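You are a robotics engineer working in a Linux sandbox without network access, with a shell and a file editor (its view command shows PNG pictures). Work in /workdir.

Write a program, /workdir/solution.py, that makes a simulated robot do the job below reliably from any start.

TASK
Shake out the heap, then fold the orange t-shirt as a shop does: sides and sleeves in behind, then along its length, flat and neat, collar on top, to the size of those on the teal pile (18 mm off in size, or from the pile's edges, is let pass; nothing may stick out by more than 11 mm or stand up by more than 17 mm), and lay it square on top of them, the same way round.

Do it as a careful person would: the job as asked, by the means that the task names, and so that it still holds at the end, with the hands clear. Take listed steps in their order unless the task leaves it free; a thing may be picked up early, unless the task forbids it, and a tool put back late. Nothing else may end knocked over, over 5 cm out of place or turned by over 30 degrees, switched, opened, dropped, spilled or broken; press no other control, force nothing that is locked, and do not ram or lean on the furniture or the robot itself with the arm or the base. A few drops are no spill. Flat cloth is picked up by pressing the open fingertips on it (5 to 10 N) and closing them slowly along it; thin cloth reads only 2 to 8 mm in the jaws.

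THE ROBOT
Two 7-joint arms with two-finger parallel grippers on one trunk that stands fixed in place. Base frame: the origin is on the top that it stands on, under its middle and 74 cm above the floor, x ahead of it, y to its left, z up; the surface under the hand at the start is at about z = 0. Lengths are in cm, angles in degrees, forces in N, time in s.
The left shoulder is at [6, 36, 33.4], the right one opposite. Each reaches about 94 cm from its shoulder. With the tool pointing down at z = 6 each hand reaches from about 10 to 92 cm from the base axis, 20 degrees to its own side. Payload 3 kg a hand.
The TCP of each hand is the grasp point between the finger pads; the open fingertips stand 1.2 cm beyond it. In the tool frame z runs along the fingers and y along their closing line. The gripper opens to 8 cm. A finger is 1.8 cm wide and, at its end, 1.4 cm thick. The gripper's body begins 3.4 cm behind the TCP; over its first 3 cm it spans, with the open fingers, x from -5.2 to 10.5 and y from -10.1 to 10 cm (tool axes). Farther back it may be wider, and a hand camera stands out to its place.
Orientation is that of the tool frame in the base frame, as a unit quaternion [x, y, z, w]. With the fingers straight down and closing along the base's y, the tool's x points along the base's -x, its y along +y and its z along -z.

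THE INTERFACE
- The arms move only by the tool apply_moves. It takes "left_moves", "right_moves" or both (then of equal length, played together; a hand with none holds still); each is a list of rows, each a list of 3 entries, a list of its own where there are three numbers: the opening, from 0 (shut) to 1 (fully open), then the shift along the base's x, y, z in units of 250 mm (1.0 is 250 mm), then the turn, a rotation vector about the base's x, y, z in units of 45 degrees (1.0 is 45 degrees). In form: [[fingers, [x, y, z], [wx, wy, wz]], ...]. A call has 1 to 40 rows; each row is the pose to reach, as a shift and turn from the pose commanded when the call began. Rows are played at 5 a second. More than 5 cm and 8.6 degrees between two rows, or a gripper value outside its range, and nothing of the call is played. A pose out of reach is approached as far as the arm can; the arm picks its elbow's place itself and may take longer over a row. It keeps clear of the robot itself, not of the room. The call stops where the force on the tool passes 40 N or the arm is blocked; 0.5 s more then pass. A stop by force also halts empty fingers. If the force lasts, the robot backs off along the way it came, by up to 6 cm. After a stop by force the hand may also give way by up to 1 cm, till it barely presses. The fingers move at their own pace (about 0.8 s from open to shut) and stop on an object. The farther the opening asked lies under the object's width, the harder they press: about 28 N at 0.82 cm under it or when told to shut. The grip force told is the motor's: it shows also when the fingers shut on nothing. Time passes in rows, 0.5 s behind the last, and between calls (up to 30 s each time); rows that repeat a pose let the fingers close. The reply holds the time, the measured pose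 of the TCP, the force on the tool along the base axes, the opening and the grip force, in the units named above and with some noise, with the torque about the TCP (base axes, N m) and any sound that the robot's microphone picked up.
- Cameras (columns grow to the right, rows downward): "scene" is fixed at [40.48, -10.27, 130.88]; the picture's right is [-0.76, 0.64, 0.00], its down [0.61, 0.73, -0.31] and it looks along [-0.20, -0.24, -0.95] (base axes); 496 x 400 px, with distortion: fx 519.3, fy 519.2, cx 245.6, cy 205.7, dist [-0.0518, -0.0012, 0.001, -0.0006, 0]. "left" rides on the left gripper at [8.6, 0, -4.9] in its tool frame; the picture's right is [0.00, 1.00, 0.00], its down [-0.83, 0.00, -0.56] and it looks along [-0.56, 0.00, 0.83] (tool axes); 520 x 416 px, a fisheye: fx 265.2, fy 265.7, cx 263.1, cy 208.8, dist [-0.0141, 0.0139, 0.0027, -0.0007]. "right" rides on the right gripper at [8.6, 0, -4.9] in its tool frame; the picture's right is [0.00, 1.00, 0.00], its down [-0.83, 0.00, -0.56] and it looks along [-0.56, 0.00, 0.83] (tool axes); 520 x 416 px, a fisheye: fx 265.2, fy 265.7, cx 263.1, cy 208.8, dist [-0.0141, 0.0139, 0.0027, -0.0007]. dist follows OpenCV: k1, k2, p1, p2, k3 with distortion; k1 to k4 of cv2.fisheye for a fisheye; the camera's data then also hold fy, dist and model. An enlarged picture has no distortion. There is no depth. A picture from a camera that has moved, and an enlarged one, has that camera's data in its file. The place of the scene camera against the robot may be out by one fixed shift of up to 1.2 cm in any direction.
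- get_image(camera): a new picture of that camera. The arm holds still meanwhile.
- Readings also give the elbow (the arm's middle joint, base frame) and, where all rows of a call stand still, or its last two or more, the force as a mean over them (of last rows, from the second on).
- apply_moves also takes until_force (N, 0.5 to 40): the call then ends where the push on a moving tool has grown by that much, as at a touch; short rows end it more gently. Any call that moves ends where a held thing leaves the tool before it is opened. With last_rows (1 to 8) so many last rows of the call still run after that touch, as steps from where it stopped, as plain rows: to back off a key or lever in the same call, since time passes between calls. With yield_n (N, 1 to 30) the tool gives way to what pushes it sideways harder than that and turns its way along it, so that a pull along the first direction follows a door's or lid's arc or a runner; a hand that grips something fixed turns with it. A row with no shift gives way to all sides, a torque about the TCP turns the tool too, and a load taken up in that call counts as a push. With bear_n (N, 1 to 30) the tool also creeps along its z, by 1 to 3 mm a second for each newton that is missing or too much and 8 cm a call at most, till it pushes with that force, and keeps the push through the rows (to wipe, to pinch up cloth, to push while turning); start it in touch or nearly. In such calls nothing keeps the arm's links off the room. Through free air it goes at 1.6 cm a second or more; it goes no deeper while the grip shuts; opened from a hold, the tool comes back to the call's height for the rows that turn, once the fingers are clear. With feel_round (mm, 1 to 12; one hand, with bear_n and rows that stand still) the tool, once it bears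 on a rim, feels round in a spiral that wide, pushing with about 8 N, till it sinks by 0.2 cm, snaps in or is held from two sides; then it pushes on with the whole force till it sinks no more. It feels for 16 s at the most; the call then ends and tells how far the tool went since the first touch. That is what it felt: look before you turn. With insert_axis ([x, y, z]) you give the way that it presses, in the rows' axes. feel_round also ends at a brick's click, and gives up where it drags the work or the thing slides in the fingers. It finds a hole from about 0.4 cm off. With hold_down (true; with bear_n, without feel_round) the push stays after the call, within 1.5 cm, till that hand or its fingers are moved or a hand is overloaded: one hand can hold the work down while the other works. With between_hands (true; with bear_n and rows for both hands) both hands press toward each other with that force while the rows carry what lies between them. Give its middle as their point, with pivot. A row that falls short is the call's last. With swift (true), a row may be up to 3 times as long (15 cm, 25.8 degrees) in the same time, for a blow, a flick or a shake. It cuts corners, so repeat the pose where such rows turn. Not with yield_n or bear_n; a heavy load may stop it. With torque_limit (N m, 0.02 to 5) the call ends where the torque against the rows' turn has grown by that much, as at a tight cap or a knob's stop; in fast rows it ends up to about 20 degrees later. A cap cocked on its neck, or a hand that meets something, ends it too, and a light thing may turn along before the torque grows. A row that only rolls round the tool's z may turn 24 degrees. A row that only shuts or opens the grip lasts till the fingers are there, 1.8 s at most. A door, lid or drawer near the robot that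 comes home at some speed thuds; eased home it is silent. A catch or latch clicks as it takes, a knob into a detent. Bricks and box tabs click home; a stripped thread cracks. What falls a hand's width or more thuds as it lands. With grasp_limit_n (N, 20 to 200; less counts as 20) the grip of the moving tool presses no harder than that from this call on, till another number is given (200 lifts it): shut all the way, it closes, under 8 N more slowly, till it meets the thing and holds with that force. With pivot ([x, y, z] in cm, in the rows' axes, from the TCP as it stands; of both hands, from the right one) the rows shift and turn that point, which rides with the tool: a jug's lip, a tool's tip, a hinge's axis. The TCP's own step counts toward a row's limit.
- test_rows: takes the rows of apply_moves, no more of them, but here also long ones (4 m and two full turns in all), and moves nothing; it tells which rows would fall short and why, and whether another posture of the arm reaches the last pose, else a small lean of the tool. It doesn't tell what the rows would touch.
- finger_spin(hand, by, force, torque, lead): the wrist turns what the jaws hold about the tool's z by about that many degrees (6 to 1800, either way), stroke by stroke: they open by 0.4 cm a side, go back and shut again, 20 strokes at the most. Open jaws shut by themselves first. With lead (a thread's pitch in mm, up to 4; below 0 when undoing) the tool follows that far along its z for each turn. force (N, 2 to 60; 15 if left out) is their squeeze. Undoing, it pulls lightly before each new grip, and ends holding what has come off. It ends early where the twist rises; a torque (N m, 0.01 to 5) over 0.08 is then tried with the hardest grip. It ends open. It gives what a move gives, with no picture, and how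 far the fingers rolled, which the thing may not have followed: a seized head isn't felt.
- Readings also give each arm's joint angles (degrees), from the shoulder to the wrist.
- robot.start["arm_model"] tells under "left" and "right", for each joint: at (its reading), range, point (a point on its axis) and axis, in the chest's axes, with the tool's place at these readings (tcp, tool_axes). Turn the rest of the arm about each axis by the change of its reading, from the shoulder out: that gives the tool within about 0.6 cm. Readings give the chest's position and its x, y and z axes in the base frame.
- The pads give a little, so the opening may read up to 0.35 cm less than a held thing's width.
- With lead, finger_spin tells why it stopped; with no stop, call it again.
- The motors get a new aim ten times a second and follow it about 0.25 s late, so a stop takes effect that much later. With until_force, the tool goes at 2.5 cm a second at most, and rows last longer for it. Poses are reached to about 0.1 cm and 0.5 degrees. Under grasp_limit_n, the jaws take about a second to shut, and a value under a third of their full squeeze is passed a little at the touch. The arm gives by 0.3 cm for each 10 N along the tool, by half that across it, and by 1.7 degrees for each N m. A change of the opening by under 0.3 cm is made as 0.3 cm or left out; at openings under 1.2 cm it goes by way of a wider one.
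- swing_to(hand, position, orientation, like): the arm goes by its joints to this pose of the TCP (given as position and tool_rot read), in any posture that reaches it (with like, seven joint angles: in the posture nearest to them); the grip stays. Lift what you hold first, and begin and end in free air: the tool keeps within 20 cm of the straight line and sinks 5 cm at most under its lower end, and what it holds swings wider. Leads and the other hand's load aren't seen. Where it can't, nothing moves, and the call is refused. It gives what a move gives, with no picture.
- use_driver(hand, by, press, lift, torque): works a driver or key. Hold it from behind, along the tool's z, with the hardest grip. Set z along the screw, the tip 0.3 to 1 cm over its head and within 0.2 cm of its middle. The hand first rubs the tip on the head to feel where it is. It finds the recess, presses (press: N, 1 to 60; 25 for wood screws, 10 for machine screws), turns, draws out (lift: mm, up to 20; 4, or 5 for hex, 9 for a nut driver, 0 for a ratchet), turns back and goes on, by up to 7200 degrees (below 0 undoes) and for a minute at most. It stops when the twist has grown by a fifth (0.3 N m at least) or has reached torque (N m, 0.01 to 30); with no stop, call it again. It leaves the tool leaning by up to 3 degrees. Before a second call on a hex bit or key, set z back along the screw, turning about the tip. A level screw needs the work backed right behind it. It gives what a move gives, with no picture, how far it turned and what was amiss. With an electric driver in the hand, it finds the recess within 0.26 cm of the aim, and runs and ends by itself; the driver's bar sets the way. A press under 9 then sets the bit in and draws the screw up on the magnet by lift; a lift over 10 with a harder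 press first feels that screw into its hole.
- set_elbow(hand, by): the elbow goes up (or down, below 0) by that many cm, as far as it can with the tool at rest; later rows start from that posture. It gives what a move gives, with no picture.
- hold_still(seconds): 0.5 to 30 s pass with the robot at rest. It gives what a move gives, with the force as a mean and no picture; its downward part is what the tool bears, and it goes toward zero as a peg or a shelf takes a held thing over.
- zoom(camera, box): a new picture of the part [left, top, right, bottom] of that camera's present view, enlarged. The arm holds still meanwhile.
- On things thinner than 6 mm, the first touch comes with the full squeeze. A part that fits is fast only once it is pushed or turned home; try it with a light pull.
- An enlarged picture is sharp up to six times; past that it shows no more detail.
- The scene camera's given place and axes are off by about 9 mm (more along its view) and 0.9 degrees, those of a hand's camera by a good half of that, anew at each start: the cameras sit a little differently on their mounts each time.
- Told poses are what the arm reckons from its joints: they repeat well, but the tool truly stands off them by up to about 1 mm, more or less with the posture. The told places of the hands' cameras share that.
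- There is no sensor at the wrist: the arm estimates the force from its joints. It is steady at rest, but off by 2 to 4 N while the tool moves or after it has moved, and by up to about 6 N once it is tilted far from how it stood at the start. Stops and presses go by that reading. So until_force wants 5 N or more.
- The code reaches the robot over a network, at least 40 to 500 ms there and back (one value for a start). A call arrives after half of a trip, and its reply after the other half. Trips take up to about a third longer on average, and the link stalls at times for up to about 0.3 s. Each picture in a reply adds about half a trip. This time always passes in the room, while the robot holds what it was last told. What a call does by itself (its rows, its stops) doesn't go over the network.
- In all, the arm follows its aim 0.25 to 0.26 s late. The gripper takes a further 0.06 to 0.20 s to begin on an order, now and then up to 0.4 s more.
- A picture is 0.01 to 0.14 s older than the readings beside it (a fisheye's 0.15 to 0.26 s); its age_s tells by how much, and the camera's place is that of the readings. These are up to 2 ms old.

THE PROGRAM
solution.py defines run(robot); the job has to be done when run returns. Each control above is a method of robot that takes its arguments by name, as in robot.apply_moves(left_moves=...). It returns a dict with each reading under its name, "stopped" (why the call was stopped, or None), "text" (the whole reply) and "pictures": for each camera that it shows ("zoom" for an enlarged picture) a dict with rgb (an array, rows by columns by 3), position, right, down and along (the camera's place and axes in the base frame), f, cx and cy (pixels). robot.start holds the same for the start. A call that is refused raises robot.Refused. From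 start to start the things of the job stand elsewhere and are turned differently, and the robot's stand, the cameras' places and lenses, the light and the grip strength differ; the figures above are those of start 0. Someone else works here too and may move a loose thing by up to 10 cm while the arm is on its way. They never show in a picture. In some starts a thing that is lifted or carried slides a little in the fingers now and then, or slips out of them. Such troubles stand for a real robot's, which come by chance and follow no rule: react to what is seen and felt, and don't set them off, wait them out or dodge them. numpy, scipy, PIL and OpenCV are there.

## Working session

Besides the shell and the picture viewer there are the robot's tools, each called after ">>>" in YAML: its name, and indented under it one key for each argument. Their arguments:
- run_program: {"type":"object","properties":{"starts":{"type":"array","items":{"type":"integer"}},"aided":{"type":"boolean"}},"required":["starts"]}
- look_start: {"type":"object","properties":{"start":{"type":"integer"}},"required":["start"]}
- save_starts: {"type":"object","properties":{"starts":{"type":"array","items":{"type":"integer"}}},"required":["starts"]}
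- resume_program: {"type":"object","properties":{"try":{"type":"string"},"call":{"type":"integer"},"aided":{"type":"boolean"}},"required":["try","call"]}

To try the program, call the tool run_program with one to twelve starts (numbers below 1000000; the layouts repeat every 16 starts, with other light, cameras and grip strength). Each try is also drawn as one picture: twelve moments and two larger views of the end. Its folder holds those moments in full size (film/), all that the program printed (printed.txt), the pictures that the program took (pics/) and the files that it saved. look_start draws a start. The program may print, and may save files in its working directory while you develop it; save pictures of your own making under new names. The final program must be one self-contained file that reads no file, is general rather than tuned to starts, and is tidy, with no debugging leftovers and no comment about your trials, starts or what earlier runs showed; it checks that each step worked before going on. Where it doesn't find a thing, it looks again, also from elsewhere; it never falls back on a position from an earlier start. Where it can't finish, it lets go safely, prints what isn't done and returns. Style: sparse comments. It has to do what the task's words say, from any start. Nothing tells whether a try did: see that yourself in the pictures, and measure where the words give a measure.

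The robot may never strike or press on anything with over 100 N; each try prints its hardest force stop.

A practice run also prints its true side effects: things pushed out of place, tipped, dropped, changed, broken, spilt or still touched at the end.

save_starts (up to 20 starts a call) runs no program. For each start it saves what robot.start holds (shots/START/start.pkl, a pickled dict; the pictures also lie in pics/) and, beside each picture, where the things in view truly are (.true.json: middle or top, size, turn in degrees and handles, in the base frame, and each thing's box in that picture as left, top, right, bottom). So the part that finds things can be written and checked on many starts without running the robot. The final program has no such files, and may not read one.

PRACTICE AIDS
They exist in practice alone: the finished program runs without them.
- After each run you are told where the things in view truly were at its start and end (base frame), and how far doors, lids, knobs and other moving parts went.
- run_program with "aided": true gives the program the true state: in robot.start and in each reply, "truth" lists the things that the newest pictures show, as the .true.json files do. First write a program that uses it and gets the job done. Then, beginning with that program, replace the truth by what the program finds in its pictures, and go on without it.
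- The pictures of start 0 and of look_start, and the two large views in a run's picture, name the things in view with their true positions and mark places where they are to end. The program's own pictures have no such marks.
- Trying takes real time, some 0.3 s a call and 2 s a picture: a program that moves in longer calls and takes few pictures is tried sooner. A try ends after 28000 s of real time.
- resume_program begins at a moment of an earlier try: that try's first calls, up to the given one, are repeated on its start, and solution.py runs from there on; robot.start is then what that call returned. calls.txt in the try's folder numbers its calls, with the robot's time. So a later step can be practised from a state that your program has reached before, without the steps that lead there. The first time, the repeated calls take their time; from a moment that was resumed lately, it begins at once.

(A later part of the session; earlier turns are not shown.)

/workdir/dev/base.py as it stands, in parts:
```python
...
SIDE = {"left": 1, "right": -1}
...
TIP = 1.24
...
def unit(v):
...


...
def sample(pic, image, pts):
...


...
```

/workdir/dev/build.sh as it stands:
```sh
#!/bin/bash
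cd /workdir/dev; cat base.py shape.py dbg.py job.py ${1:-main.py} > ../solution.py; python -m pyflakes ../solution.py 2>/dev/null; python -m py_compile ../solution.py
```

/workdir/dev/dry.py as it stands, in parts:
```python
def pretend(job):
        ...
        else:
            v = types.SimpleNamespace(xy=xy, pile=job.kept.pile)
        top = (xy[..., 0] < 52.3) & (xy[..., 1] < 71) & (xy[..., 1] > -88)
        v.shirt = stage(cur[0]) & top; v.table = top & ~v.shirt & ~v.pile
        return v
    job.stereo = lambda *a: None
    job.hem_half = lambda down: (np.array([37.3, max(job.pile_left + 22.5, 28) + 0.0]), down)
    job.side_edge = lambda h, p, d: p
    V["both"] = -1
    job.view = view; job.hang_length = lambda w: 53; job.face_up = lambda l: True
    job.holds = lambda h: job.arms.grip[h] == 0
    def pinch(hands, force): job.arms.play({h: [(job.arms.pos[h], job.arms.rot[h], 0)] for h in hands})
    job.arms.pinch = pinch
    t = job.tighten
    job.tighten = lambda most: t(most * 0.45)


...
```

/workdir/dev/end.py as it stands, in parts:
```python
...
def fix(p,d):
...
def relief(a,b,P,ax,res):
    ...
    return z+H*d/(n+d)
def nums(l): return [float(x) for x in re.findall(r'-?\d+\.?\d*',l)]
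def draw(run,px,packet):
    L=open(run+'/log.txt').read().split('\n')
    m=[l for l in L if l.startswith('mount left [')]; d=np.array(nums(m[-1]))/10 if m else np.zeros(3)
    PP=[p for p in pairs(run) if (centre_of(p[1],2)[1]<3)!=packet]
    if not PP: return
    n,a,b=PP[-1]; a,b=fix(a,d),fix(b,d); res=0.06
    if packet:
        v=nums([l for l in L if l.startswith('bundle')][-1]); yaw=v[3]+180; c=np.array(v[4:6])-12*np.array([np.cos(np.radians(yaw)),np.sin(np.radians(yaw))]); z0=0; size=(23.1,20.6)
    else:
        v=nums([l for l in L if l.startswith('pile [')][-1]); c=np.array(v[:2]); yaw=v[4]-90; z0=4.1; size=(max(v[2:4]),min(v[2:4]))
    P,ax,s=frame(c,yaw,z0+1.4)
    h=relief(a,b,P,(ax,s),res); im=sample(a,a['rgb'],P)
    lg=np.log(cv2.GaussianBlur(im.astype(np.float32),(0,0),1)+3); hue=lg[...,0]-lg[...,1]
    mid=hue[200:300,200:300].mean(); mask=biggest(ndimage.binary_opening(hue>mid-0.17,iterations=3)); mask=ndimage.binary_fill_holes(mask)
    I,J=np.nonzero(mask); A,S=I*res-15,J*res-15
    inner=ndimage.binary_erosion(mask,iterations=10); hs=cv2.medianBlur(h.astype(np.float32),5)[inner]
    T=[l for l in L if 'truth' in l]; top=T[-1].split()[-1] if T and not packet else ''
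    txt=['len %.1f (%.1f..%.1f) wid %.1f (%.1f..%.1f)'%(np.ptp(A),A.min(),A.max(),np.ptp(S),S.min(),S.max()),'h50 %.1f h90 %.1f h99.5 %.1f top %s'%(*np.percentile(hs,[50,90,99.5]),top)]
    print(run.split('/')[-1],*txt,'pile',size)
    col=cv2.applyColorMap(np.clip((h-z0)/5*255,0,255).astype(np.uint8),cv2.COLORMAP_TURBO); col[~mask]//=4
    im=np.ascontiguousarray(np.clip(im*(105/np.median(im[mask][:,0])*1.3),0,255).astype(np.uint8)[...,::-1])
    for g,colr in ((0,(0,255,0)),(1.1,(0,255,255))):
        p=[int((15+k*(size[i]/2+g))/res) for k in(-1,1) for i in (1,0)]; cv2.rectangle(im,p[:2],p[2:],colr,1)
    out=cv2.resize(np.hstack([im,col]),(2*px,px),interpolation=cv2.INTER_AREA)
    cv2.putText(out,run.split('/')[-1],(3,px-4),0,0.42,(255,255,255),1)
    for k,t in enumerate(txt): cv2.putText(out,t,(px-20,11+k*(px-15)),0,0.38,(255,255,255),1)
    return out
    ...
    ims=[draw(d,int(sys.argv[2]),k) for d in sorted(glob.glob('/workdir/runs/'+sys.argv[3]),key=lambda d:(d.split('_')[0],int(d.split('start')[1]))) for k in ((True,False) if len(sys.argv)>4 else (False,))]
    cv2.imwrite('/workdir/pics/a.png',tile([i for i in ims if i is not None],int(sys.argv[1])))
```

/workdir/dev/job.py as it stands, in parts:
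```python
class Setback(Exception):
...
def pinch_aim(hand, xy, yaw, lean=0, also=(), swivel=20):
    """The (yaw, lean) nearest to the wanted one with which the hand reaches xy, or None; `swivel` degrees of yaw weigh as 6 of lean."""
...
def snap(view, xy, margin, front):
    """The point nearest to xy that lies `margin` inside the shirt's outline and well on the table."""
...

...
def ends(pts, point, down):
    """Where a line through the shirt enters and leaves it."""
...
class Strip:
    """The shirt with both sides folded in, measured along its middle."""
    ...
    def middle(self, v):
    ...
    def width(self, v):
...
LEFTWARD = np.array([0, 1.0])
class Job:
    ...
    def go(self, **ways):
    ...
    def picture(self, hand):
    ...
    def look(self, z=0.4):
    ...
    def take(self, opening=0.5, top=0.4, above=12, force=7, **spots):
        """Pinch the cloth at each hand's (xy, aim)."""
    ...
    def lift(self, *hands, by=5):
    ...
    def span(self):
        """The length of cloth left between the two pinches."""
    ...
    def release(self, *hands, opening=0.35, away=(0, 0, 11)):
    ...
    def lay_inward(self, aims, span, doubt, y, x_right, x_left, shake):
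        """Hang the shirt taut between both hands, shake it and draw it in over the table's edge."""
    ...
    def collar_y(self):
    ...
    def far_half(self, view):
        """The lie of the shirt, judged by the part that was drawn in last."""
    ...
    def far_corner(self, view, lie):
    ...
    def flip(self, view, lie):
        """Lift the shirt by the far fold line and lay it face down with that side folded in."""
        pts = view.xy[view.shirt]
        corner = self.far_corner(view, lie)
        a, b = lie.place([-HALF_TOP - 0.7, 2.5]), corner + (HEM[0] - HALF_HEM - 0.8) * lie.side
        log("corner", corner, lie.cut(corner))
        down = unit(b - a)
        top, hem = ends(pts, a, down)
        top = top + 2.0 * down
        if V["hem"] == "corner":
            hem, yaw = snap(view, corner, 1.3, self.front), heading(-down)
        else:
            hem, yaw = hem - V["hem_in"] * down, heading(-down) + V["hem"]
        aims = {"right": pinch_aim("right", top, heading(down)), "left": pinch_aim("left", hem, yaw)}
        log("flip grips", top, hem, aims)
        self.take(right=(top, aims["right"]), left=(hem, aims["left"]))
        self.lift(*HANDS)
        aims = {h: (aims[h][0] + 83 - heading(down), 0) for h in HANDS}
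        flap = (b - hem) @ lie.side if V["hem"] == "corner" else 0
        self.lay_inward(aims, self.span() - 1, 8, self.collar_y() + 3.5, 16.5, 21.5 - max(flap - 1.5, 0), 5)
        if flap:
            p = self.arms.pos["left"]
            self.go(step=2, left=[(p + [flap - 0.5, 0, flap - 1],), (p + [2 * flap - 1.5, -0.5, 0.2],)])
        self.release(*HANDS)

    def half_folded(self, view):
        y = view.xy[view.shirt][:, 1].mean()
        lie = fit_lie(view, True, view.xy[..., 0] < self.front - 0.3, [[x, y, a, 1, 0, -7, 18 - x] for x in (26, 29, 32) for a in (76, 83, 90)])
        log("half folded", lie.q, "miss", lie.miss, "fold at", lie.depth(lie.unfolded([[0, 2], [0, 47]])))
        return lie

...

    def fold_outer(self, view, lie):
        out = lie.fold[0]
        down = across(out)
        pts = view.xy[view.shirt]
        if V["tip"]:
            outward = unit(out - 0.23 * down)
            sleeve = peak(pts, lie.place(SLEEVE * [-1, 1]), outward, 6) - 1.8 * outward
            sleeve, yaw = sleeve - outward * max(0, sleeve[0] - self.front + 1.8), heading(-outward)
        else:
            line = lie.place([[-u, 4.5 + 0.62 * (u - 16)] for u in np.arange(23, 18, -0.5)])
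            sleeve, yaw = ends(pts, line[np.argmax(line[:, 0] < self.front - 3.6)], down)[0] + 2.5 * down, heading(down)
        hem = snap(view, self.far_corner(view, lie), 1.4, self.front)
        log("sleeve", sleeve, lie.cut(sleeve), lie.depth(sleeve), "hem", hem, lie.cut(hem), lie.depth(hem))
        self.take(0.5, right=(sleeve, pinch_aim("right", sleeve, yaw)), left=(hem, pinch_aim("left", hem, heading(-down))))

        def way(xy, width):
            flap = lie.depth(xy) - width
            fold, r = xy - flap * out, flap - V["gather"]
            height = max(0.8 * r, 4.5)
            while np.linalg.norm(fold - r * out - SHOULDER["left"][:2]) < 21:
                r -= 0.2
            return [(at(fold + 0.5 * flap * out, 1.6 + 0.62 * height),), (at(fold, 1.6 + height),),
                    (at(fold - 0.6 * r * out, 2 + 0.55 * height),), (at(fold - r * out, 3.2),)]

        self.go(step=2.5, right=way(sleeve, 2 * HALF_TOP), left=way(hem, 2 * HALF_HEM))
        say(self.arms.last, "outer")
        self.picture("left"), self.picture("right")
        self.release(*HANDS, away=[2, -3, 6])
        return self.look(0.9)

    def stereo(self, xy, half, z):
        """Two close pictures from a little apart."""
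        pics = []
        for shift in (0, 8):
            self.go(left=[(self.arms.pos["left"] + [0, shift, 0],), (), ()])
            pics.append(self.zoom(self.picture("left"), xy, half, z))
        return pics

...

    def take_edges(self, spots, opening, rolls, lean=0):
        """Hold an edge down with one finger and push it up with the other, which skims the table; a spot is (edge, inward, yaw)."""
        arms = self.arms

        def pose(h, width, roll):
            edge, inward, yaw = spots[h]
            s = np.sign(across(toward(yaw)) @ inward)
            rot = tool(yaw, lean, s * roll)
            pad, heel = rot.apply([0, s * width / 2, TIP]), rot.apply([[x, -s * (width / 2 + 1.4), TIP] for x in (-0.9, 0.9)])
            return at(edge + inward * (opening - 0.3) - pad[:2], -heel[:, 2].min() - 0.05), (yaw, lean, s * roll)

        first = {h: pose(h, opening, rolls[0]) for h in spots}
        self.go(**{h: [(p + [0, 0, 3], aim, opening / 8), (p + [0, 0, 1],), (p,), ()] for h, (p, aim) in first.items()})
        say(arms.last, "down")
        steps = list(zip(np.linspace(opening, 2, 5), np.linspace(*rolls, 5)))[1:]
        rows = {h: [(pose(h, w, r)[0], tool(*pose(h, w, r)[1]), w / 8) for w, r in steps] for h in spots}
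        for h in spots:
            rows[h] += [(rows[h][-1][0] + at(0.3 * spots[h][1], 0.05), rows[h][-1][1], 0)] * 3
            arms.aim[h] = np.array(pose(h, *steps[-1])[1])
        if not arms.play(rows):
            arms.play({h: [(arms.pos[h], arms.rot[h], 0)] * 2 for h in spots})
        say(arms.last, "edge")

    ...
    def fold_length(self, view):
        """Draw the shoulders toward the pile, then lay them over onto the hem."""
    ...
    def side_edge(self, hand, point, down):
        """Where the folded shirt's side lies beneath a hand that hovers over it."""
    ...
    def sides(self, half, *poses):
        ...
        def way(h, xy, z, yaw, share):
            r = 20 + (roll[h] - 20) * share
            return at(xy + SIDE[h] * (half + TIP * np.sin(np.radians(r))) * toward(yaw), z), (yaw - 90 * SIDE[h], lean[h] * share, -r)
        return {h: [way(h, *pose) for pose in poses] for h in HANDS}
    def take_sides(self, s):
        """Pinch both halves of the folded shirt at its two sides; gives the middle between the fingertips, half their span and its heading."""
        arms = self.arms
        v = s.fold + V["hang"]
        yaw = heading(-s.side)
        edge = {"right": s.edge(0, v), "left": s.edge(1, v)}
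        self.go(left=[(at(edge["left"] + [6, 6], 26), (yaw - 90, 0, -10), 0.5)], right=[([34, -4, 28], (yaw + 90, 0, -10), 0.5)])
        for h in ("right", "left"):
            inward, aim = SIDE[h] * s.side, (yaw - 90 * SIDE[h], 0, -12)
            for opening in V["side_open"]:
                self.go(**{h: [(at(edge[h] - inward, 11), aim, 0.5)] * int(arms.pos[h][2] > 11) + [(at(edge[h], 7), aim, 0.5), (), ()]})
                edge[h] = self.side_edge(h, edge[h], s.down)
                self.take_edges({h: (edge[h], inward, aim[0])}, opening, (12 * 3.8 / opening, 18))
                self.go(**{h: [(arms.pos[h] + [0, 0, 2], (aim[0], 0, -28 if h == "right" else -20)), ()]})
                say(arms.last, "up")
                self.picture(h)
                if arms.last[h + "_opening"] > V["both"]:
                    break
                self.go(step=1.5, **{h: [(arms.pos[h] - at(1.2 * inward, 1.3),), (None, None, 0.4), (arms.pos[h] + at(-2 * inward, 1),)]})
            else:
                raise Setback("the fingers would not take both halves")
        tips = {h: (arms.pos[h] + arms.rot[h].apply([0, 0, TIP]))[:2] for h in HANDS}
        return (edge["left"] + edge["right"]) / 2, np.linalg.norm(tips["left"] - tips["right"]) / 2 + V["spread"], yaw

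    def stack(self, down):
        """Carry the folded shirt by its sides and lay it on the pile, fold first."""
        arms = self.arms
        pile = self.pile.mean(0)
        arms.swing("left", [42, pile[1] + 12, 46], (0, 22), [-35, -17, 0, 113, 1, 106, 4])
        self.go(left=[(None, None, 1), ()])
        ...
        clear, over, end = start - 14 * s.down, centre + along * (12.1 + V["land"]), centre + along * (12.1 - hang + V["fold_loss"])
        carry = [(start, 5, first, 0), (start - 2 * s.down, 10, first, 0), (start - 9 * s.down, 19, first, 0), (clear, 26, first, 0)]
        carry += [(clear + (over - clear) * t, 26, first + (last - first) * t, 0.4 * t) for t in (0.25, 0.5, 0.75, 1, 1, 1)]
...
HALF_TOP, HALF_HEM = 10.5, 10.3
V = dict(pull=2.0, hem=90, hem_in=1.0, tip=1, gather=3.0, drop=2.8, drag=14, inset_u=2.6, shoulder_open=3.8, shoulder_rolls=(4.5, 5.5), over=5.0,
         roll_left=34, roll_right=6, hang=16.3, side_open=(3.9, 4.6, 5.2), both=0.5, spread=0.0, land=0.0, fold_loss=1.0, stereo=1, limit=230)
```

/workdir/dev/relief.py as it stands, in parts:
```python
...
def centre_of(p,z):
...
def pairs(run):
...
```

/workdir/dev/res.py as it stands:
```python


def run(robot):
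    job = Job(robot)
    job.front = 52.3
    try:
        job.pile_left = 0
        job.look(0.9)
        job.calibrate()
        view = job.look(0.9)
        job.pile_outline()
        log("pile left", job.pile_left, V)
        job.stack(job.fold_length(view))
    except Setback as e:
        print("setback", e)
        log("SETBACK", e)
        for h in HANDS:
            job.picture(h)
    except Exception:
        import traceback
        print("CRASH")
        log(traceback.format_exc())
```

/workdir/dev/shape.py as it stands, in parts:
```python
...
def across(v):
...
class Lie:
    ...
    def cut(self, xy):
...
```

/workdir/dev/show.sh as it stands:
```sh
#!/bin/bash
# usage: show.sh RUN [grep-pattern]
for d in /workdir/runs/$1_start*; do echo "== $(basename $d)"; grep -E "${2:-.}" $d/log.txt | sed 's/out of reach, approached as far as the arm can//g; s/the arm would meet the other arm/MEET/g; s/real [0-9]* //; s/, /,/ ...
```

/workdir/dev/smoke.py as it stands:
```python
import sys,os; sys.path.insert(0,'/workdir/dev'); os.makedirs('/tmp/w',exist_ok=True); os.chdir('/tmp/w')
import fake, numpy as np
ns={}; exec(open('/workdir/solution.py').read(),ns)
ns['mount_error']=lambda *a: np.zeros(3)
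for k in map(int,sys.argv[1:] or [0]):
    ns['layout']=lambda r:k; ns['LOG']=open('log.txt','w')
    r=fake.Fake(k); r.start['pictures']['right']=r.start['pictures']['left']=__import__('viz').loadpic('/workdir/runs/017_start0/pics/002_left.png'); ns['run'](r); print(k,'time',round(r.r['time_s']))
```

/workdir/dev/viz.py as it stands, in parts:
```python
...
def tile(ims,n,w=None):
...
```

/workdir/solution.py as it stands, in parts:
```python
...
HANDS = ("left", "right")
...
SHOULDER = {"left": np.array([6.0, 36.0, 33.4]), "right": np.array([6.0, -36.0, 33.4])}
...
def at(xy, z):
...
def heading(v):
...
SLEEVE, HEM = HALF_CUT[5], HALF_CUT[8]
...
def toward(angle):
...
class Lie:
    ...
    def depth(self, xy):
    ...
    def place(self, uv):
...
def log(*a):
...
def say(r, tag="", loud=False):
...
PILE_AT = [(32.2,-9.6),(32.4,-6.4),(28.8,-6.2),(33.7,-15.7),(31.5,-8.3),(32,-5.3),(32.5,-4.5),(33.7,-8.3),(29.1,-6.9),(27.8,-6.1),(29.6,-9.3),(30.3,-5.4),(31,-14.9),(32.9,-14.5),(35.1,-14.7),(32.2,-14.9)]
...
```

```bash
cd /workdir; cp dev/job.py dev/job_036.py; python - <<'E'
import re
p='/workdir/dev/job.py'; s=open(p).read()
old=s[s.index("        if V[\"hem\"] == \"corner\":\n            hem, yaw"):s.index("    def half_folded")]
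new='''        aims = {"right": pinch_aim("right", top, heading(down)), "left": (heading(down) - 90, 0)}
        log("flip grips", top, hem, aims)
        self.go(right=[(at(top, 12.4), aims["right"], 0.5)], left=[(at(hem, 12.4), aims["left"], 0.5)])
        for opening in V["hem_open"]:
            self.take_edges({"left": (hem, -down, aims["left"][0])}, opening, V["hem_rolls"], gap=opening - V["hem_bite"])
            if self.arms.last["left_opening"] > V["hem_both"]:
                break
            self.release("left", opening=0.5, away=(0, 1, 0))
        else:
            raise Setback("the fingers would not take both layers of the hem")
        self.pinched["left"] = hem - V["hem_bite"] * down, np.zeros(2)
        self.take(above=6, right=(top, aims["right"]))
        self.lift(*HANDS)
        aims = {h: (aims[h][0] + 83 - heading(down), 0) for h in HANDS}
        self.lay_inward(aims, self.span() - 1, 8, self.collar_y() + 3.5, 16.5, 21.5, 5)
        self.release(*HANDS)

'''
s=s.replace(old,new)
s=s.replace("a, b = lie.place([-HALF_TOP - 0.7, 2.5]), corner + (HEM[0] - HALF_HEM - 0.8) * lie.side","a, b = lie.place([-V[\"flip_top\"], 2.5]), corner + V[\"flip_hem\"] * lie.side")
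s=s.replace("def take_edges(self, spots, opening, rolls, lean=0):","def take_edges(self, spots, opening, rolls, lean=0, gap=0.3):")
s=s.replace("inward * (opening - 0.3) - pad[:2]","inward * (opening - gap) - pad[:2]")
old=s[s.index("        def way(xy, width):"):s.index("        say(self.arms.last, \"outer\")")]
new='''        def way(xy, width, gather, arc):
            flap = lie.depth(xy) - width
            fold, r = xy - flap * out, flap - gather
            while np.linalg.norm(fold - r * out - SHOULDER["left"][:2]) < 21:
                r -= 0.2
            return [(at(fold + k * (flap if k > 0 else r) * out, z),) for k, z in arc]

        self.go(step=V["outer_step"], right=way(sleeve, 2 * HALF_TOP, V["gather"], V["arc"]), left=way(hem, 2 * HALF_HEM, 3, ((0.5, 4.4), (0, 6.1), (-0.6, 4.5), (-1, 3.2))))
'''
s=s.replace(old,new)
s=s.replace("self.take(0.5, right=(sleeve,","self.take(V[\"outer_open\"], right=(sleeve,")
s=s.replace("outward, 6) - 1.8 * outward","outward, 6) - V[\"tip_in\"] * outward")
s=s.replace("V = dict(pull=2.0, hem=90, hem_in=1.0, tip=1, gather=3.0,","V = dict(pull=2.0, hem_open=(4.3, 4.8, 5.3), hem_bite=3.5, hem_rolls=(4.5, 5.5), hem_both=0.32, flip_top=10.4, flip_hem=4.8, tip=1, tip_in=1.8, outer_open=0.5, outer_step=2.5, gather=2.5,\n         arc=((0.65, 5.5), (0.1, 7.5), (-0.55, 5.5), (-1, 3.2)),")
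open(p,'w').write(s)
E
cat > dev/mk.py <<'E'
"""mk.py RUN FROM UNTIL [k=v ...]: builds solution.py that resumes at a look."""
import sys,re,os
run,frm,until=sys.argv[1:4]; L=open(f'/workdir/runs/{run}/log.txt').read().split('\n')
def nums(l): return [float(x) for x in re.findall(r'-?\d+\.?\d*',l)]
mount={h:[v/10 for v in nums([l for l in L if l.startswith(f'mount {h} [')][-1])] for h in('left','right')}
front,pl=nums([l for l in L if l.startswith('front')][0])[:2]
src=f'''

def run(robot):
    V.update({", ".join(sys.argv[4:])})
    job = Job(robot)
    job.front, job.pile_left = {front}, {pl}
    job.mount = {{h: np.array(v) for h, v in {mount}.items()}}
    for h in HANDS: log("mount", h, job.mount[h] * 10)
    log("front", job.front, "pile left", job.pile_left)
    log("V", {sys.argv[4:]!r})
    steps = ["open", "half", "strip", "packet", "end"]
    todo = steps[steps.index("{frm}"):steps.index("{until}")]
    try:
        view = job.view("left", z=0.9 if "{frm}" == "strip" else 0.4)
        job.pile = np.array([[30, -10.0], [30, job.pile_left]])
        if "{until}" == "end":
            job.pile = np.array([PILE_AT[int("{run}".split("start")[1]) % 16]])
        down = toward(97)
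        if "open" in todo:
            job.flip(view, job.far_half(view))
            view = job.look()
        if "open" in todo or "half" in todo:
            lie = job.half_folded(view)
        if "half" in todo:
            view = job.fold_outer(view, lie)
            if "strip" not in todo:
                s = Strip(view, LEFTWARD)
                log("strip", s.width(s.top + 4), s.width(s.bottom - 2), "length", s.bottom - s.top, "heading", heading(s.down), "ends", s.middle(s.top), s.middle(s.bottom))
                job.stereo(s.middle(s.top + 24), 26, 1)
        if "strip" in todo:
            down = job.fold_length(view)
        if "packet" in todo:
            job.stack(down)
    except Setback as e:
        print("setback", e)
        log("SETBACK", e)
        for h in HANDS:
            job.picture(h)
    except Exception:
        import traceback
        print("CRASH")
        log(traceback.format_exc())
'''
open('/workdir/dev/res.py','w').write(src); os.system('/workdir/dev/build.sh res.py')
E
python dev/mk.py 036_start4 half strip; tail -50 solution.py | head -12
```

```text
        self.go(left=[(at(centre + [8, -4], 40), (0, 25), 1), ()], right=[([34, -56, 40], (60, 0)), ()])
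        self.stereo(centre, 17, 5)


HALF_TOP, HALF_HEM = 10.5, 10.3
V = dict(pull=2.0, hem_open=(4.3, 4.8, 5.3), hem_bite=3.5, hem_rolls=(4.5, 5.5), hem_both=0.32, flip_top=10.4, flip_hem=4.8, tip=1, tip_in=1.8, outer_open=0.5, outer_step=2.5, gather=2.5,
         arc=((0.65, 5.5), (0.1, 7.5), (-0.55, 5.5), (-1, 3.2)), drop=2.8, drag=14, inset_u=2.6, shoulder_open=3.8, shoulder_rolls=(4.5, 5.5), over=5.0,
         roll_left=34, roll_right=6, hang=16.3, side_open=(3.9, 4.6, 5.2), both=0.5, spread=0.0, land=0.0, fold_loss=1.0, stereo=1, limit=230)


def run(robot):
    V.update()
```

>>> resume_program:
  try: "036_start4"
  call: 67
  aided: true

```text
start 4: the program ran to its end; ended at 176 s after 17 calls; force stops 1, the hardest at 40 N; side effects: none; picture: runs/037_start4/film.png
truly, at the start (base frame, cm): orange t-shirt middle [26.2, -45.4, 3.6], its own corners (two of the hem, then the upper outer ends) [[26.6, -38.1, 0.3], [28.3, -46.6, 2.0], [16.1, -47.0, 0.1], [33.9, -40.0, 0.1]], the middle of its top edge [21.4, -54.7, 0.3], 17% lying open; folded teal t-shirt middle [31.5, -8.3, 3.1], turned 75.0 degrees
truly, at the end (base frame, cm): orange t-shirt middle [26.2, 36.3, 0.8], its own corners (two of the hem, then the upper outer ends) [[27.6, 59.8, 0.6], [36.6, 61.1, 2.2], [27.6, 26.3, 3.5], [26.7, 24.3, 1.3]], the middle of its top edge [25.7, 14.3, 0.2], 51% lying open
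```

```bash
cd /workdir; cut -c1-220 runs/037_start4/log.txt; cat > dev/strip.py <<'E'
"""strip.py NCOLS RUNS...: the strip's stereo pair, picture and heights."""
import sys; sys.path.insert(0,'/workdir/dev')
from end import *
ims=[]; res=0.08
for g in sys.argv[3:]:
  for run in sorted(glob.glob('/workdir/runs/'+g),key=lambda d:(d.split('_')[0],int(d.split('start')[1]))):
    L=open(run+'/log.txt').read().split('\n'); S=[l for l in L if l.startswith('strip')]
    if not S: continue
    m=[l for l in L if l.startswith('mount left [')]; d=np.array(nums(m[-1]))/10 if m else np.zeros(3)
    PP=[p for p in pairs(run) if centre_of(p[1],2)[1]>28]
    if not PP: continue
    n,a,b=PP[-1]; a,b=fix(a,d),fix(b,d); v=nums(S[-1]); c=(np.array(v[4:6])+v[6:8])/2
    al=np.array([np.cos(np.radians(v[3])),np.sin(np.radians(v[3]))]); ax=np.array([al[1],-al[0]])
    A,B=np.meshgrid(np.arange(-13,13,res),np.arange(-26.5,26.5,res),indexing='ij'); P=np.dstack([c+A[...,None]*ax+B[...,None]*al,np.full_like(A,0.9)])
    h=relief(a,b,P,(ax,al),res); im=sample(a,a['rgb'],P); im=np.ascontiguousarray(np.clip(im*(135/np.median(im[...,0])),0,255).astype(np.uint8)[...,::-1])
    for u in(-10.5,10.5): im[int((13+u)/res),::3]=(0,255,0)
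    col=cv2.applyColorMap(np.clip(h/4*255,0,255).astype(np.uint8),cv2.COLORMAP_TURBO)
    hs=cv2.medianBlur(h.astype(np.float32),5)[50:-50,40:-40]
    t='%s w %.1f %.1f h50 %.1f max %.1f'%(run.split('/')[-1],v[0],v[1],np.median(hs),np.percentile(hs,99.8)); print(t)
    out=np.vstack([im,col]); w=int(sys.argv[2]); out=cv2.resize(out,(w,out.shape[0]*w//out.shape[1]),interpolation=cv2.INTER_AREA)
    cv2.putText(out,t,(3,12),0,0.42,(255,255,255),1); ims.append(out)
cv2.imwrite('/workdir/pics/a.png',tile(ims,int(sys.argv[1])))
E
python dev/strip.py 2 560 036_start4 037_start4
```

```text
mount left [-0.3, -0.5, 5.4]
mount right [-0.7, 2.2, -0.6]
front 52.4 pile left 5.2
V []
   truth [[27.0, 59.5, 0.6], [44.5, 60.2, 0.2], [52.5, 22.4, 0.6], [28.3, 23.2, 0.7], [25.5, 13.8, 0.2]] open 0.75 top 2.3
half folded [26.5, 36.9, 86.7, 1.0, 0.0, -6.2, -10.2] miss 0.01 fold at [11.4, 9.0]
sleeve [50.6, 24.1] [-24.5, 12.4] 35.6 hem [43.6, 59.6] [-15.6, 47.0] 24.79
pinch 0.50 7 real 1240 sim 160.3 L [43.6, 59.6, 1.5] 0.39 [-1.6, -1.4, 7.2] R [50.7, 24.2, 1.4] 0.37 [1.0, -0.1, 6.4] 
outer real 1288 sim 163.7 L [38.3, 60.1, 3.0] 0.37 [0.3, 2.1, -0.9] R [25.0, 26.7, 2.8] 0.37 [1.8, -0.8, -0.8] 
   truth [[27.6, 59.8, 0.6], [38.5, 60.7, 1.6], [27.2, 25.4, 1.9], [26.5, 24.3, 1.2], [25.7, 14.4, 0.2]] open 0.5 top 3.2
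   truth [[27.6, 59.8, 0.6], [38.5, 60.7, 1.6], [27.2, 25.4, 1.9], [26.5, 24.3, 1.2], [25.7, 14.4, 0.2]] open 0.5 top 3.2
   truth [[27.6, 59.8, 0.6], [36.6, 61.1, 2.2], [27.6, 26.3, 3.5], [26.7, 24.3, 1.3], [25.7, 14.3, 0.2]] open 0.51 top 4.4
strip 18.51 20.22 length 50.25 heading 81.64 ends [22.8, 13.6] [30.1, 63.3]
   truth [[27.6, 59.8, 0.6], [36.6, 61.1, 2.2], [27.6, 26.3, 3.5], [26.7, 24.3, 1.3], [25.7, 14.3, 0.2]] open 0.51 top 4.4
   truth [[27.6, 59.8, 0.6], [36.6, 61.1, 2.2], [27.6, 26.3, 3.5], [26.7, 24.3, 1.3], [25.7, 14.3, 0.2]] open 0.51 top 4.4
036_start4 w 18.7 20.4 h50 1.6 max 3.9
037_start4 w 18.5 20.2 h50 1.4 max 4.5
```

View /workdir/pics/a.png

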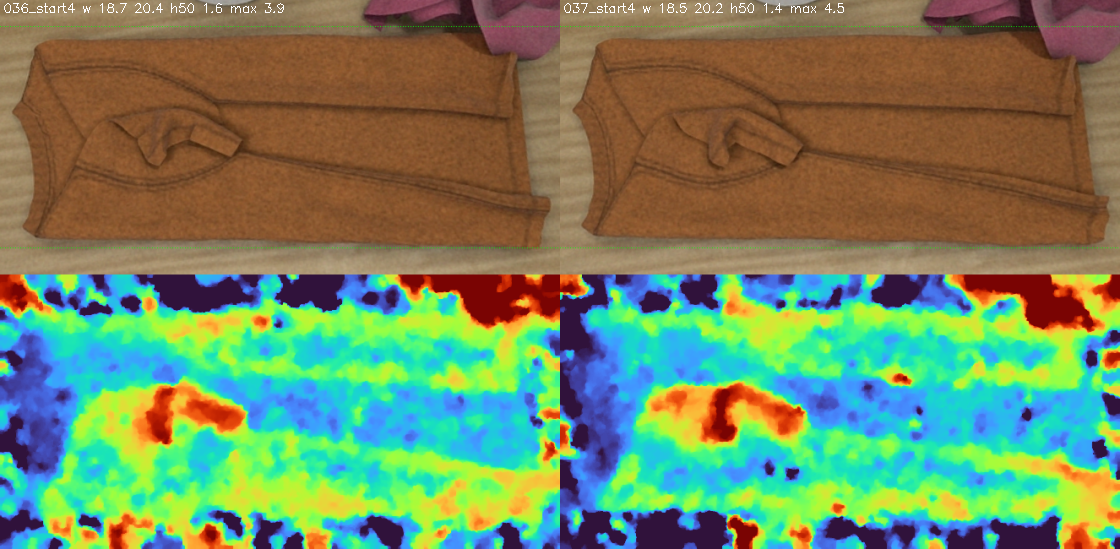

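```bash
cd /workdir; python - <<'E'
p='/workdir/dev/job.py'; s=open(p).read()
s=s.replace('''left=way(hem, 2 * HALF_HEM, 3, ((0.5, 4.4), (0, 6.1), (-0.6, 4.5), (-1, 3.2))))''','''left=way(hem, 2 * HALF_HEM, V["hem_gather"], V["hem_arc"]))''')
s=s.replace('''        self.picture("left"), self.picture("right")
        self.release(*HANDS, away=[2, -3, 6])''','''        self.release(*HANDS, opening=0.55, away=[2, -3, 4])''')
s=s.replace("gather=2.5,\n         arc=((0.65, 5.5), (0.1, 7.5), (-0.55, 5.5), (-1, 3.2)),","gather=5.5,\n         arc=((0.65, 5.5), (0.1, 9), (-0.5, 9), (-1, 8.5)), hem_gather=3, hem_arc=((0.5, 4.4), (0, 6.1), (-0.6, 4.5), (-1, 3.2)),")
open(p,'w').write(s)
E
python dev/mk.py 036_start4 half strip
```

```text
(no output)
```

>>> resume_program:
  try: "036_start4"
  call: 67
  aided: true

```text
start 4: the program ran to its end; ended at 174 s after 15 calls; force stops 0; side effects: none; picture: runs/038_start4/film.png
truly, at the start (base frame, cm): orange t-shirt middle [26.2, -45.4, 3.6], its own corners (two of the hem, then the upper outer ends) [[26.6, -38.1, 0.3], [28.3, -46.6, 2.0], [16.1, -47.0, 0.1], [33.9, -40.0, 0.1]], the middle of its top edge [21.4, -54.7, 0.3], 17% lying open; folded teal t-shirt middle [31.5, -8.3, 3.1], turned 75.0 degrees
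truly, at the end (base frame, cm): orange t-shirt middle [26.7, 36.0, 0.7], its own corners (two of the hem, then the upper outer ends) [[28.0, 59.5, 0.6], [37.0, 61.4, 2.0], [29.1, 24.1, 2.5], [28.8, 23.6, 0.7]], the middle of its top edge [26.3, 14.1, 0.2], 51% lying open
```

```bash
cd /workdir; python dev/strip.py 2 560 038_start4
```

```text
038_start4 w 18.4 20.5 h50 1.3 max 3.9
```

View /workdir/pics/a.png

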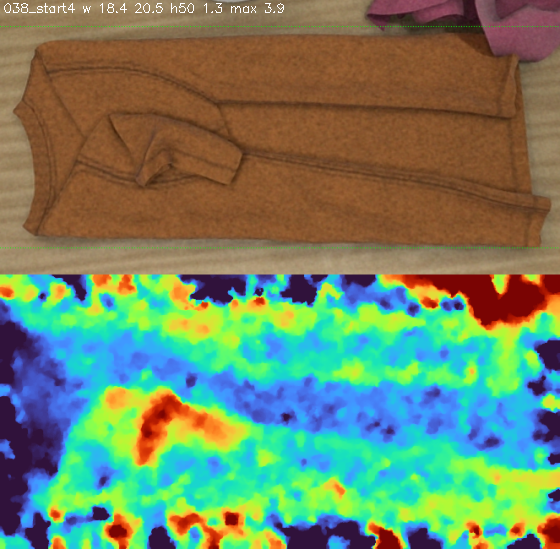

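```bash
cd /workdir; python - <<'E'
p='/workdir/dev/job.py'; s=open(p).read()
old=s[s.index("    def fold_outer"):s.index("    def stereo")]
new='''    def fold_outer(self, view, lie):
        out = lie.fold[0]
        down = across(out)
        pts = view.xy[view.shirt]
        seam = lie.place([[-u, 4.5 + 0.62 * (u - 16)] for u in np.arange(V["seam_u"], 17, -0.25)])
        along = unit(seam[0] - seam[-1])
        inward = across(along)
        edge = ends(pts, seam[np.argmax(seam[:, 0] < self.front - 2)], inward)[0]
        hem = snap(view, self.far_corner(view, lie), 1.4, self.front)
        log("sleeve", edge, lie.cut(edge), lie.depth(edge), "hem", hem, lie.cut(hem), lie.depth(hem))
        aim = pinch_aim("left", hem, heading(-down))
        if V["seam_edge"]:
            self.go(right=[(at(edge, 12), (heading(along), 0), 0.5)], left=[(at(hem, 12), aim, 0.5)])
            self.take_edges({"right": (edge, inward, heading(along))}, V["seam_bite"] + 0.6, V["hem_rolls"], gap=0.6)
            self.take(above=6, left=(hem, aim))
        else:
            self.take((V["seam_bite"] + 0.4) / 8, right=(edge + inward * (V["seam_bite"] / 2 - 0.2), (heading(along), 0)), left=(hem, aim))

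        def way(xy, width, gather, arc, yaw, turn):
            flap = lie.depth(xy) - width
            fold, r = xy - flap * out, flap - gather
            while np.linalg.norm(fold - r * out - SHOULDER["left"][:2]) < 20.5:
                r -= 0.2
            return [(at(fold + k * (flap if k > 0 else r) * out, z), (yaw + turn * share, 0)) for (k, z), share in zip(arc, V["shares"])]

        turn = 2 * (heading(down) - heading(along)) * V["seam_turn"]
        self.go(step=V["outer_step"], turn=12, right=way(edge + inward * V["seam_bite"], 2 * HALF_TOP, V["gather"], V["arc"], heading(along), turn),
                left=way(hem, 2 * HALF_HEM, V["hem_gather"], V["hem_arc"], aim[0], V["hem_turn"]))
        say(self.arms.last, "outer")
        if V["peek"]:
            self.picture("right")
        self.release(*HANDS, opening=0.55, away=[2, -3, 4])
        return self.look(0.9)

'''
s=s.replace(old,new)
s=s.replace("tip=1, tip_in=1.8, outer_open=0.5, outer_step=2.5, gather=5.5,\n         arc=((0.65, 5.5), (0.1, 9), (-0.5, 9), (-1, 8.5)),","seam_u=25, seam_edge=0, seam_bite=3.0, seam_turn=1, shares=(0.15, 0.5, 0.85, 1), hem_turn=0, peek=1, outer_step=2.5, gather=2,\n         arc=((0.65, 6), (0.1, 9.5), (-0.55, 7.5), (-1, 4.2)),")
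s=s.replace("self.go(step=V[\"outer_step\"], turn=12,","self.go(step=V[\"outer_step\"], turn=8.4,")
open(p,'w').write(s)
E
python dev/mk.py 036_start4 half strip
```

```text
(no output)
```

>>> resume_program:
  try: "036_start4"
  call: 67
  aided: true

```text
start 4: the program ran to its end; ended at 176 s after 16 calls; force stops 0; side effects: none; picture: runs/039_start4/film.png
truly, at the start (base frame, cm): orange t-shirt middle [26.2, -45.4, 3.6], its own corners (two of the hem, then the upper outer ends) [[26.6, -38.1, 0.3], [28.3, -46.6, 2.0], [16.1, -47.0, 0.1], [33.9, -40.0, 0.1]], the middle of its top edge [21.4, -54.7, 0.3], 17% lying open; folded teal t-shirt middle [31.5, -8.3, 3.1], turned 75.0 degrees
truly, at the end (base frame, cm): orange t-shirt middle [27.3, 35.8, 0.7], its own corners (two of the hem, then the upper outer ends) [[27.8, 59.5, 0.6], [37.8, 60.7, 1.3], [23.4, 27.5, 1.7], [28.4, 23.4, 0.7]], the middle of its top edge [25.7, 13.9, 0.2], 56% lying open
```

```bash
cd /workdir; cut -c1-200 runs/039_start4/log.txt | tail -n +6; python dev/strip.py 2 560 039_start4; python - <<'E'
import cv2,glob,numpy as np
a=cv2.imread('/workdir/pics/a.png'); b=cv2.imread(sorted(glob.glob('/workdir/runs/039_start4/pics/*_right.png'))[-1]); b=cv2.resize(b,(b.shape[1]*a.shape[0]//b.shape[0],a.shape[0]))
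cv2.imwrite('/workdir/pics/a.png',np.hstack([a,b]))
E
```

```text
half folded [26.5, 36.9, 86.7, 1.0, 0.0, -6.1, -10.3] miss 0.02 fold at [11.3, 9.1]
sleeve [50.3, 21.2] [-24.3, 9.5] 35.57 hem [43.4, 59.4] [-15.4, 46.8] 24.69
pinch 0.42 7 real 76 sim 159.8 L [43.4, 59.4, 1.5] 0.58 [-1.4, 2.6, 7.1] R [49.7, 22.5, 1.4] 0.82 [-0.5, -0.2, 8.3] 
outer real 130 sim 163.7 L [38.2, 59.9, 3.0] 0.26 [0.1, 2.8, -1.6] R [25.2, 26.0, 3.6] 0.31 [1.5, -1.0, -1.9] 
   truth [[27.8, 59.5, 0.6], [38.4, 60.6, 1.6], [23.5, 27.7, 2.6], [28.3, 23.4, 0.7], [25.7, 13.9, 0.2]] open 0.56 top 4.1
   truth [[27.8, 59.5, 0.6], [37.8, 60.7, 1.3], [23.4, 27.5, 1.7], [28.4, 23.4, 0.7], [25.7, 13.9, 0.2]] open 0.56 top 4.0
strip 21.72 21.27 length 49.58 heading 83.01 ends [24.5, 13.0] [30.6, 62.3]
   truth [[27.8, 59.5, 0.6], [37.8, 60.7, 1.3], [23.4, 27.5, 1.7], [28.4, 23.4, 0.7], [25.7, 13.9, 0.2]] open 0.56 top 4.0
   truth [[27.8, 59.5, 0.6], [37.8, 60.7, 1.3], [23.4, 27.5, 1.7], [28.4, 23.4, 0.7], [25.7, 13.9, 0.2]] open 0.56 top 4.0
039_start4 w 21.7 21.3 h50 1.1 max 3.8
```

View /workdir/pics/a.png

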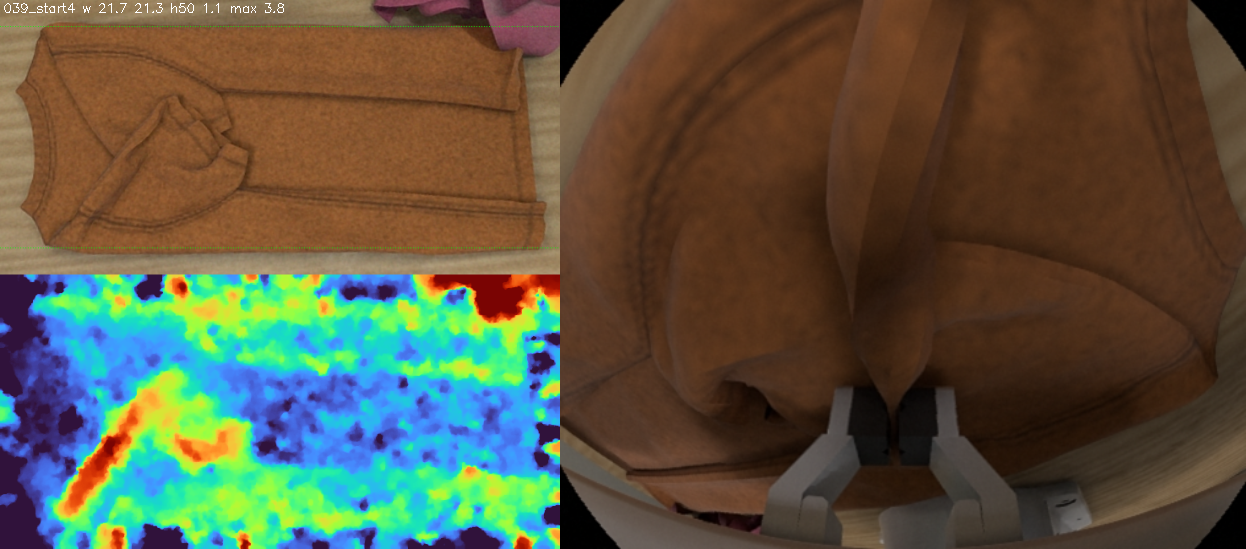

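```bash
cd /workdir; python dev/mk.py 036_start4 half strip seam_bite=2.2 gather=2.2 'arc=((0.65,6),(0.1,9.5),(-0.55,9),(-1,7.5))' peek=0
```

```text
(no output)
```

>>> resume_program:
  try: "036_start4"
  call: 67
  aided: true

```text
start 4: the program ran to its end; ended at 176 s after 15 calls; force stops 0; side effects: none; picture: runs/040_start4/film.png
truly, at the start (base frame, cm): orange t-shirt middle [26.2, -45.4, 3.6], its own corners (two of the hem, then the upper outer ends) [[26.6, -38.1, 0.3], [28.3, -46.6, 2.0], [16.1, -47.0, 0.1], [33.9, -40.0, 0.1]], the middle of its top edge [21.4, -54.7, 0.3], 17% lying open; folded teal t-shirt middle [31.5, -8.3, 3.1], turned 75.0 degrees
truly, at the end (base frame, cm): orange t-shirt middle [27.0, 35.8, 0.7], its own corners (two of the hem, then the upper outer ends) [[27.6, 59.5, 0.6], [37.1, 60.2, 1.6], [21.6, 27.6, 2.3], [28.6, 23.1, 0.8]], the middle of its top edge [25.6, 13.8, 0.2], 55% lying open
```

```bash
cd /workdir; python dev/mk.py 036_start4 half strip seam_bite=2.2 gather=1.0 seam_u=26 seam_turn=0.7 peek=0
```

```text
(no output)
```

>>> resume_program:
  try: "036_start4"
  call: 67
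  aided: true

```text
start 4: the program ran to its end; ended at 175 s after 15 calls; force stops 0; side effects: none; picture: runs/041_start4/film.png
truly, at the start (base frame, cm): orange t-shirt middle [26.2, -45.4, 3.6], its own corners (two of the hem, then the upper outer ends) [[26.6, -38.1, 0.3], [28.3, -46.6, 2.0], [16.1, -47.0, 0.1], [33.9, -40.0, 0.1]], the middle of its top edge [21.4, -54.7, 0.3], 17% lying open; folded teal t-shirt middle [31.5, -8.3, 3.1], turned 75.0 degrees
truly, at the end (base frame, cm): orange t-shirt middle [27.1, 35.8, 0.7], its own corners (two of the hem, then the upper outer ends) [[27.5, 59.5, 0.6], [37.3, 60.3, 1.6], [25.3, 28.9, 2.4], [28.2, 23.3, 0.7]], the middle of its top edge [25.8, 13.9, 0.2], 55% lying open
```

```bash
cd /workdir; dev/show.sh '04[01]' 'pinch|outer|strip' 200; python dev/strip.py 2 560 '04[01]_start4'
```

```text
== 040_start4
pinch 0.33 7 sim 159.9 L [43.4,59.4,1.5] 0.48 [0.2,1.2,9.2] R [49.9,22.2,1.4] 0.48 [0.0,0.2,7.7] 
outer sim 163.7 L [38.2,59.9,2.8] 0.44 [-0.1,2.5,-1.4] R [24.8,25.6,6.9] 0.41 [1.5,-0.9,-1.4] 
strip 21.12 21.12 length 49.94 heading 82.75 ends [24.1,12.9] [30.4,62.4]
== 041_start4
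pinch 0.33 7 sim 160.0 L [43.4,59.4,1.5] 0.48 [-0.7,1.8,7.1] R [49.9,22.1,1.4] 0.49 [-1.2,-0.3,6.7] 
outer sim 163.4 L [38.2,59.9,2.9] 0.44 [0.3,0.9,-1.0] R [23.9,25.6,3.7] 0.24 [0.3,-1.0,-1.9] 
strip 21.13 21.13 length 50.03 heading 83.16 ends [24.3,12.9] [30.2,62.6]
040_start4 w 21.1 21.1 h50 1.4 max 3.5
041_start4 w 21.1 21.1 h50 1.4 max 4.0
```

View /workdir/pics/a.png

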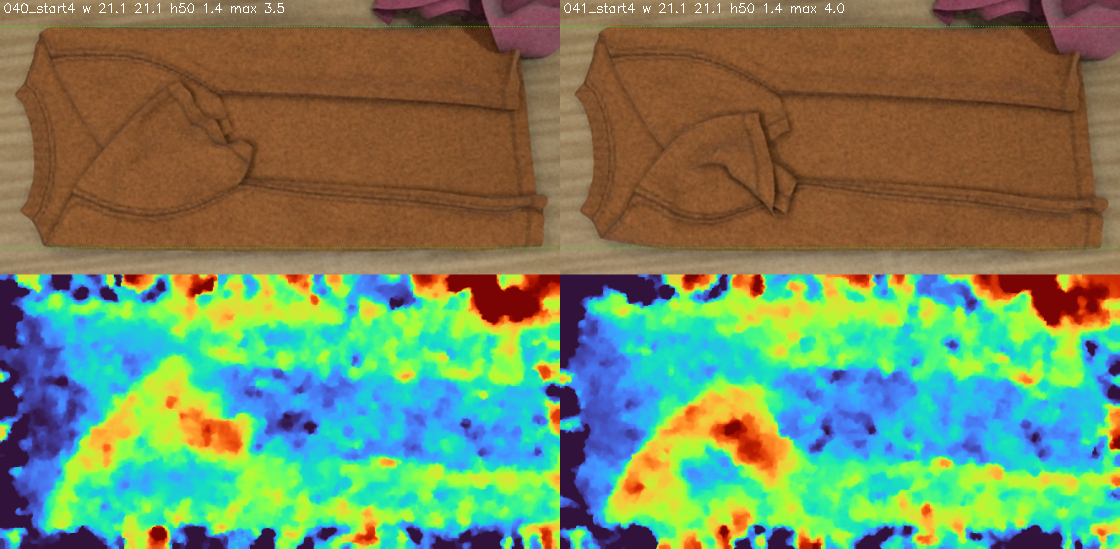

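```bash
cd /workdir; python - <<'E'
p='/workdir/dev/job.py'; s=open(p).read()
s=s.replace("seam_bite=3.0,","seam_bite=2.2, seam_shift=0.0,").replace("peek=1, outer_step=2.5, gather=2,\n         arc=((0.65, 6), (0.1, 9.5), (-0.55, 7.5), (-1, 4.2)),","peek=0, outer_step=2.5, gather=2.2,\n         arc=((0.65, 6), (0.1, 9.5), (-0.55, 9), (-1, 7.5)),")
s=s.replace('right=way(edge + inward * V["seam_bite"], 2','right=way(edge + inward * V["seam_bite"] - V["seam_shift"] * down, 2')
s=s.replace('''            r = 20 + (roll[h] - 20) * share
''','''            r = 40 if h == "left" else 18
            r += (roll[h] - r) * share
''')
old=s[s.index('''        for h in ("right", "left"):
            inward, aim = SIDE[h]'''):s.index("    def stack")]
new='''        tips = {}
        for h in HANDS:
            inward, aim = SIDE[h] * s.side, (yaw - 90 * SIDE[h], 0, -12)
            for opening in V["side_open"]:
                self.go(**{h: [(at(edge[h] - inward, 11), aim, 0.5)] * int(arms.pos[h][2] > 11) + [(at(edge[h], 7), aim, 0.5), (), ()]})
                edge[h] = self.side_edge(h, edge[h], s.down)
                self.take_edges({h: (edge[h], inward, aim[0])}, opening, (12 * 3.8 / opening, 18))
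                tips[h] = (arms.pos[h] + arms.rot[h].apply([0, 0, TIP]))[:2]
                self.go(**{h: [(arms.pos[h] + [0, 0, 2],), ()]})
                say(arms.last, "up")
                if V["peek"]:
                    self.picture(h)
                if arms.last[h + "_opening"] > V["both"]:
                    break
                self.go(step=1.5, **{h: [(arms.pos[h] - at(1.2 * inward, 1.3),), (None, None, 0.4), (arms.pos[h] + at(-2 * inward, 1),)]})
            else:
                raise Setback("the fingers would not take both halves")
            if h == "left":
                self.go(left=[(at(tips[h], 5.2), (aim[0], 0, -40))])
        return (edge["left"] + edge["right"]) / 2, np.linalg.norm(tips["left"] - tips["right"]) / 2 + V["spread"], yaw

'''
s=s.replace(old,new)
s=s.replace("roll_left=34,","roll_left=40,")
s=s.replace("carry = [(start, 5, first, 0),","carry = [(start, 5.5, first, 0),")
open(p,'w').write(s)
p='/workdir/dev/dry.py'; s=open(p).read()
s=s.replace('V["both"] = -1','V["both"] = V["hem_both"] = -1')
open(p,'w').write(s)
E
dev/build.sh dry.py; python dev/smoke.py 1 2; cat /tmp/w/log.txt | tail -5 | cut -c1-200
```

```text
1 time 212
2 time 212
up real 7 sim 193.2 L [45.6, 24.3, 5.2] 0.4 [0.0, 0.0, 0.0] R [30.0, 24.3, 3.9] 0.4 [0.0, 0.0, 0.0] 
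over real 7 sim 200.0 L [46.2, -6.2, 26.0] 0.4 [0.0, 0.0, 0.0] R [40.2, -21.4, 26.0] 0.4 [0.0, 0.0, 0.0] 
    joints [35.3, 14.9, 3.9, 103.9, -1.1, 61.2, 39.6] [-24.3, -44.0, -0.2, 157.2, -0.1, 66.7, -24.4]
stacked real 7 sim 204.0 L [32.0, -0.6, 6.9] 0.4 [0.0, 0.0, 0.0] R [26.0, -15.5, 6.9] 0.4 [0.0, 0.0, 0.0] 
    joints [35.3, 14.9, 3.9, 103.9, -1.1, 61.2, 39.6] [-24.3, -44.0, -0.2, 157.2, -0.1, 66.7, -24.4]
```

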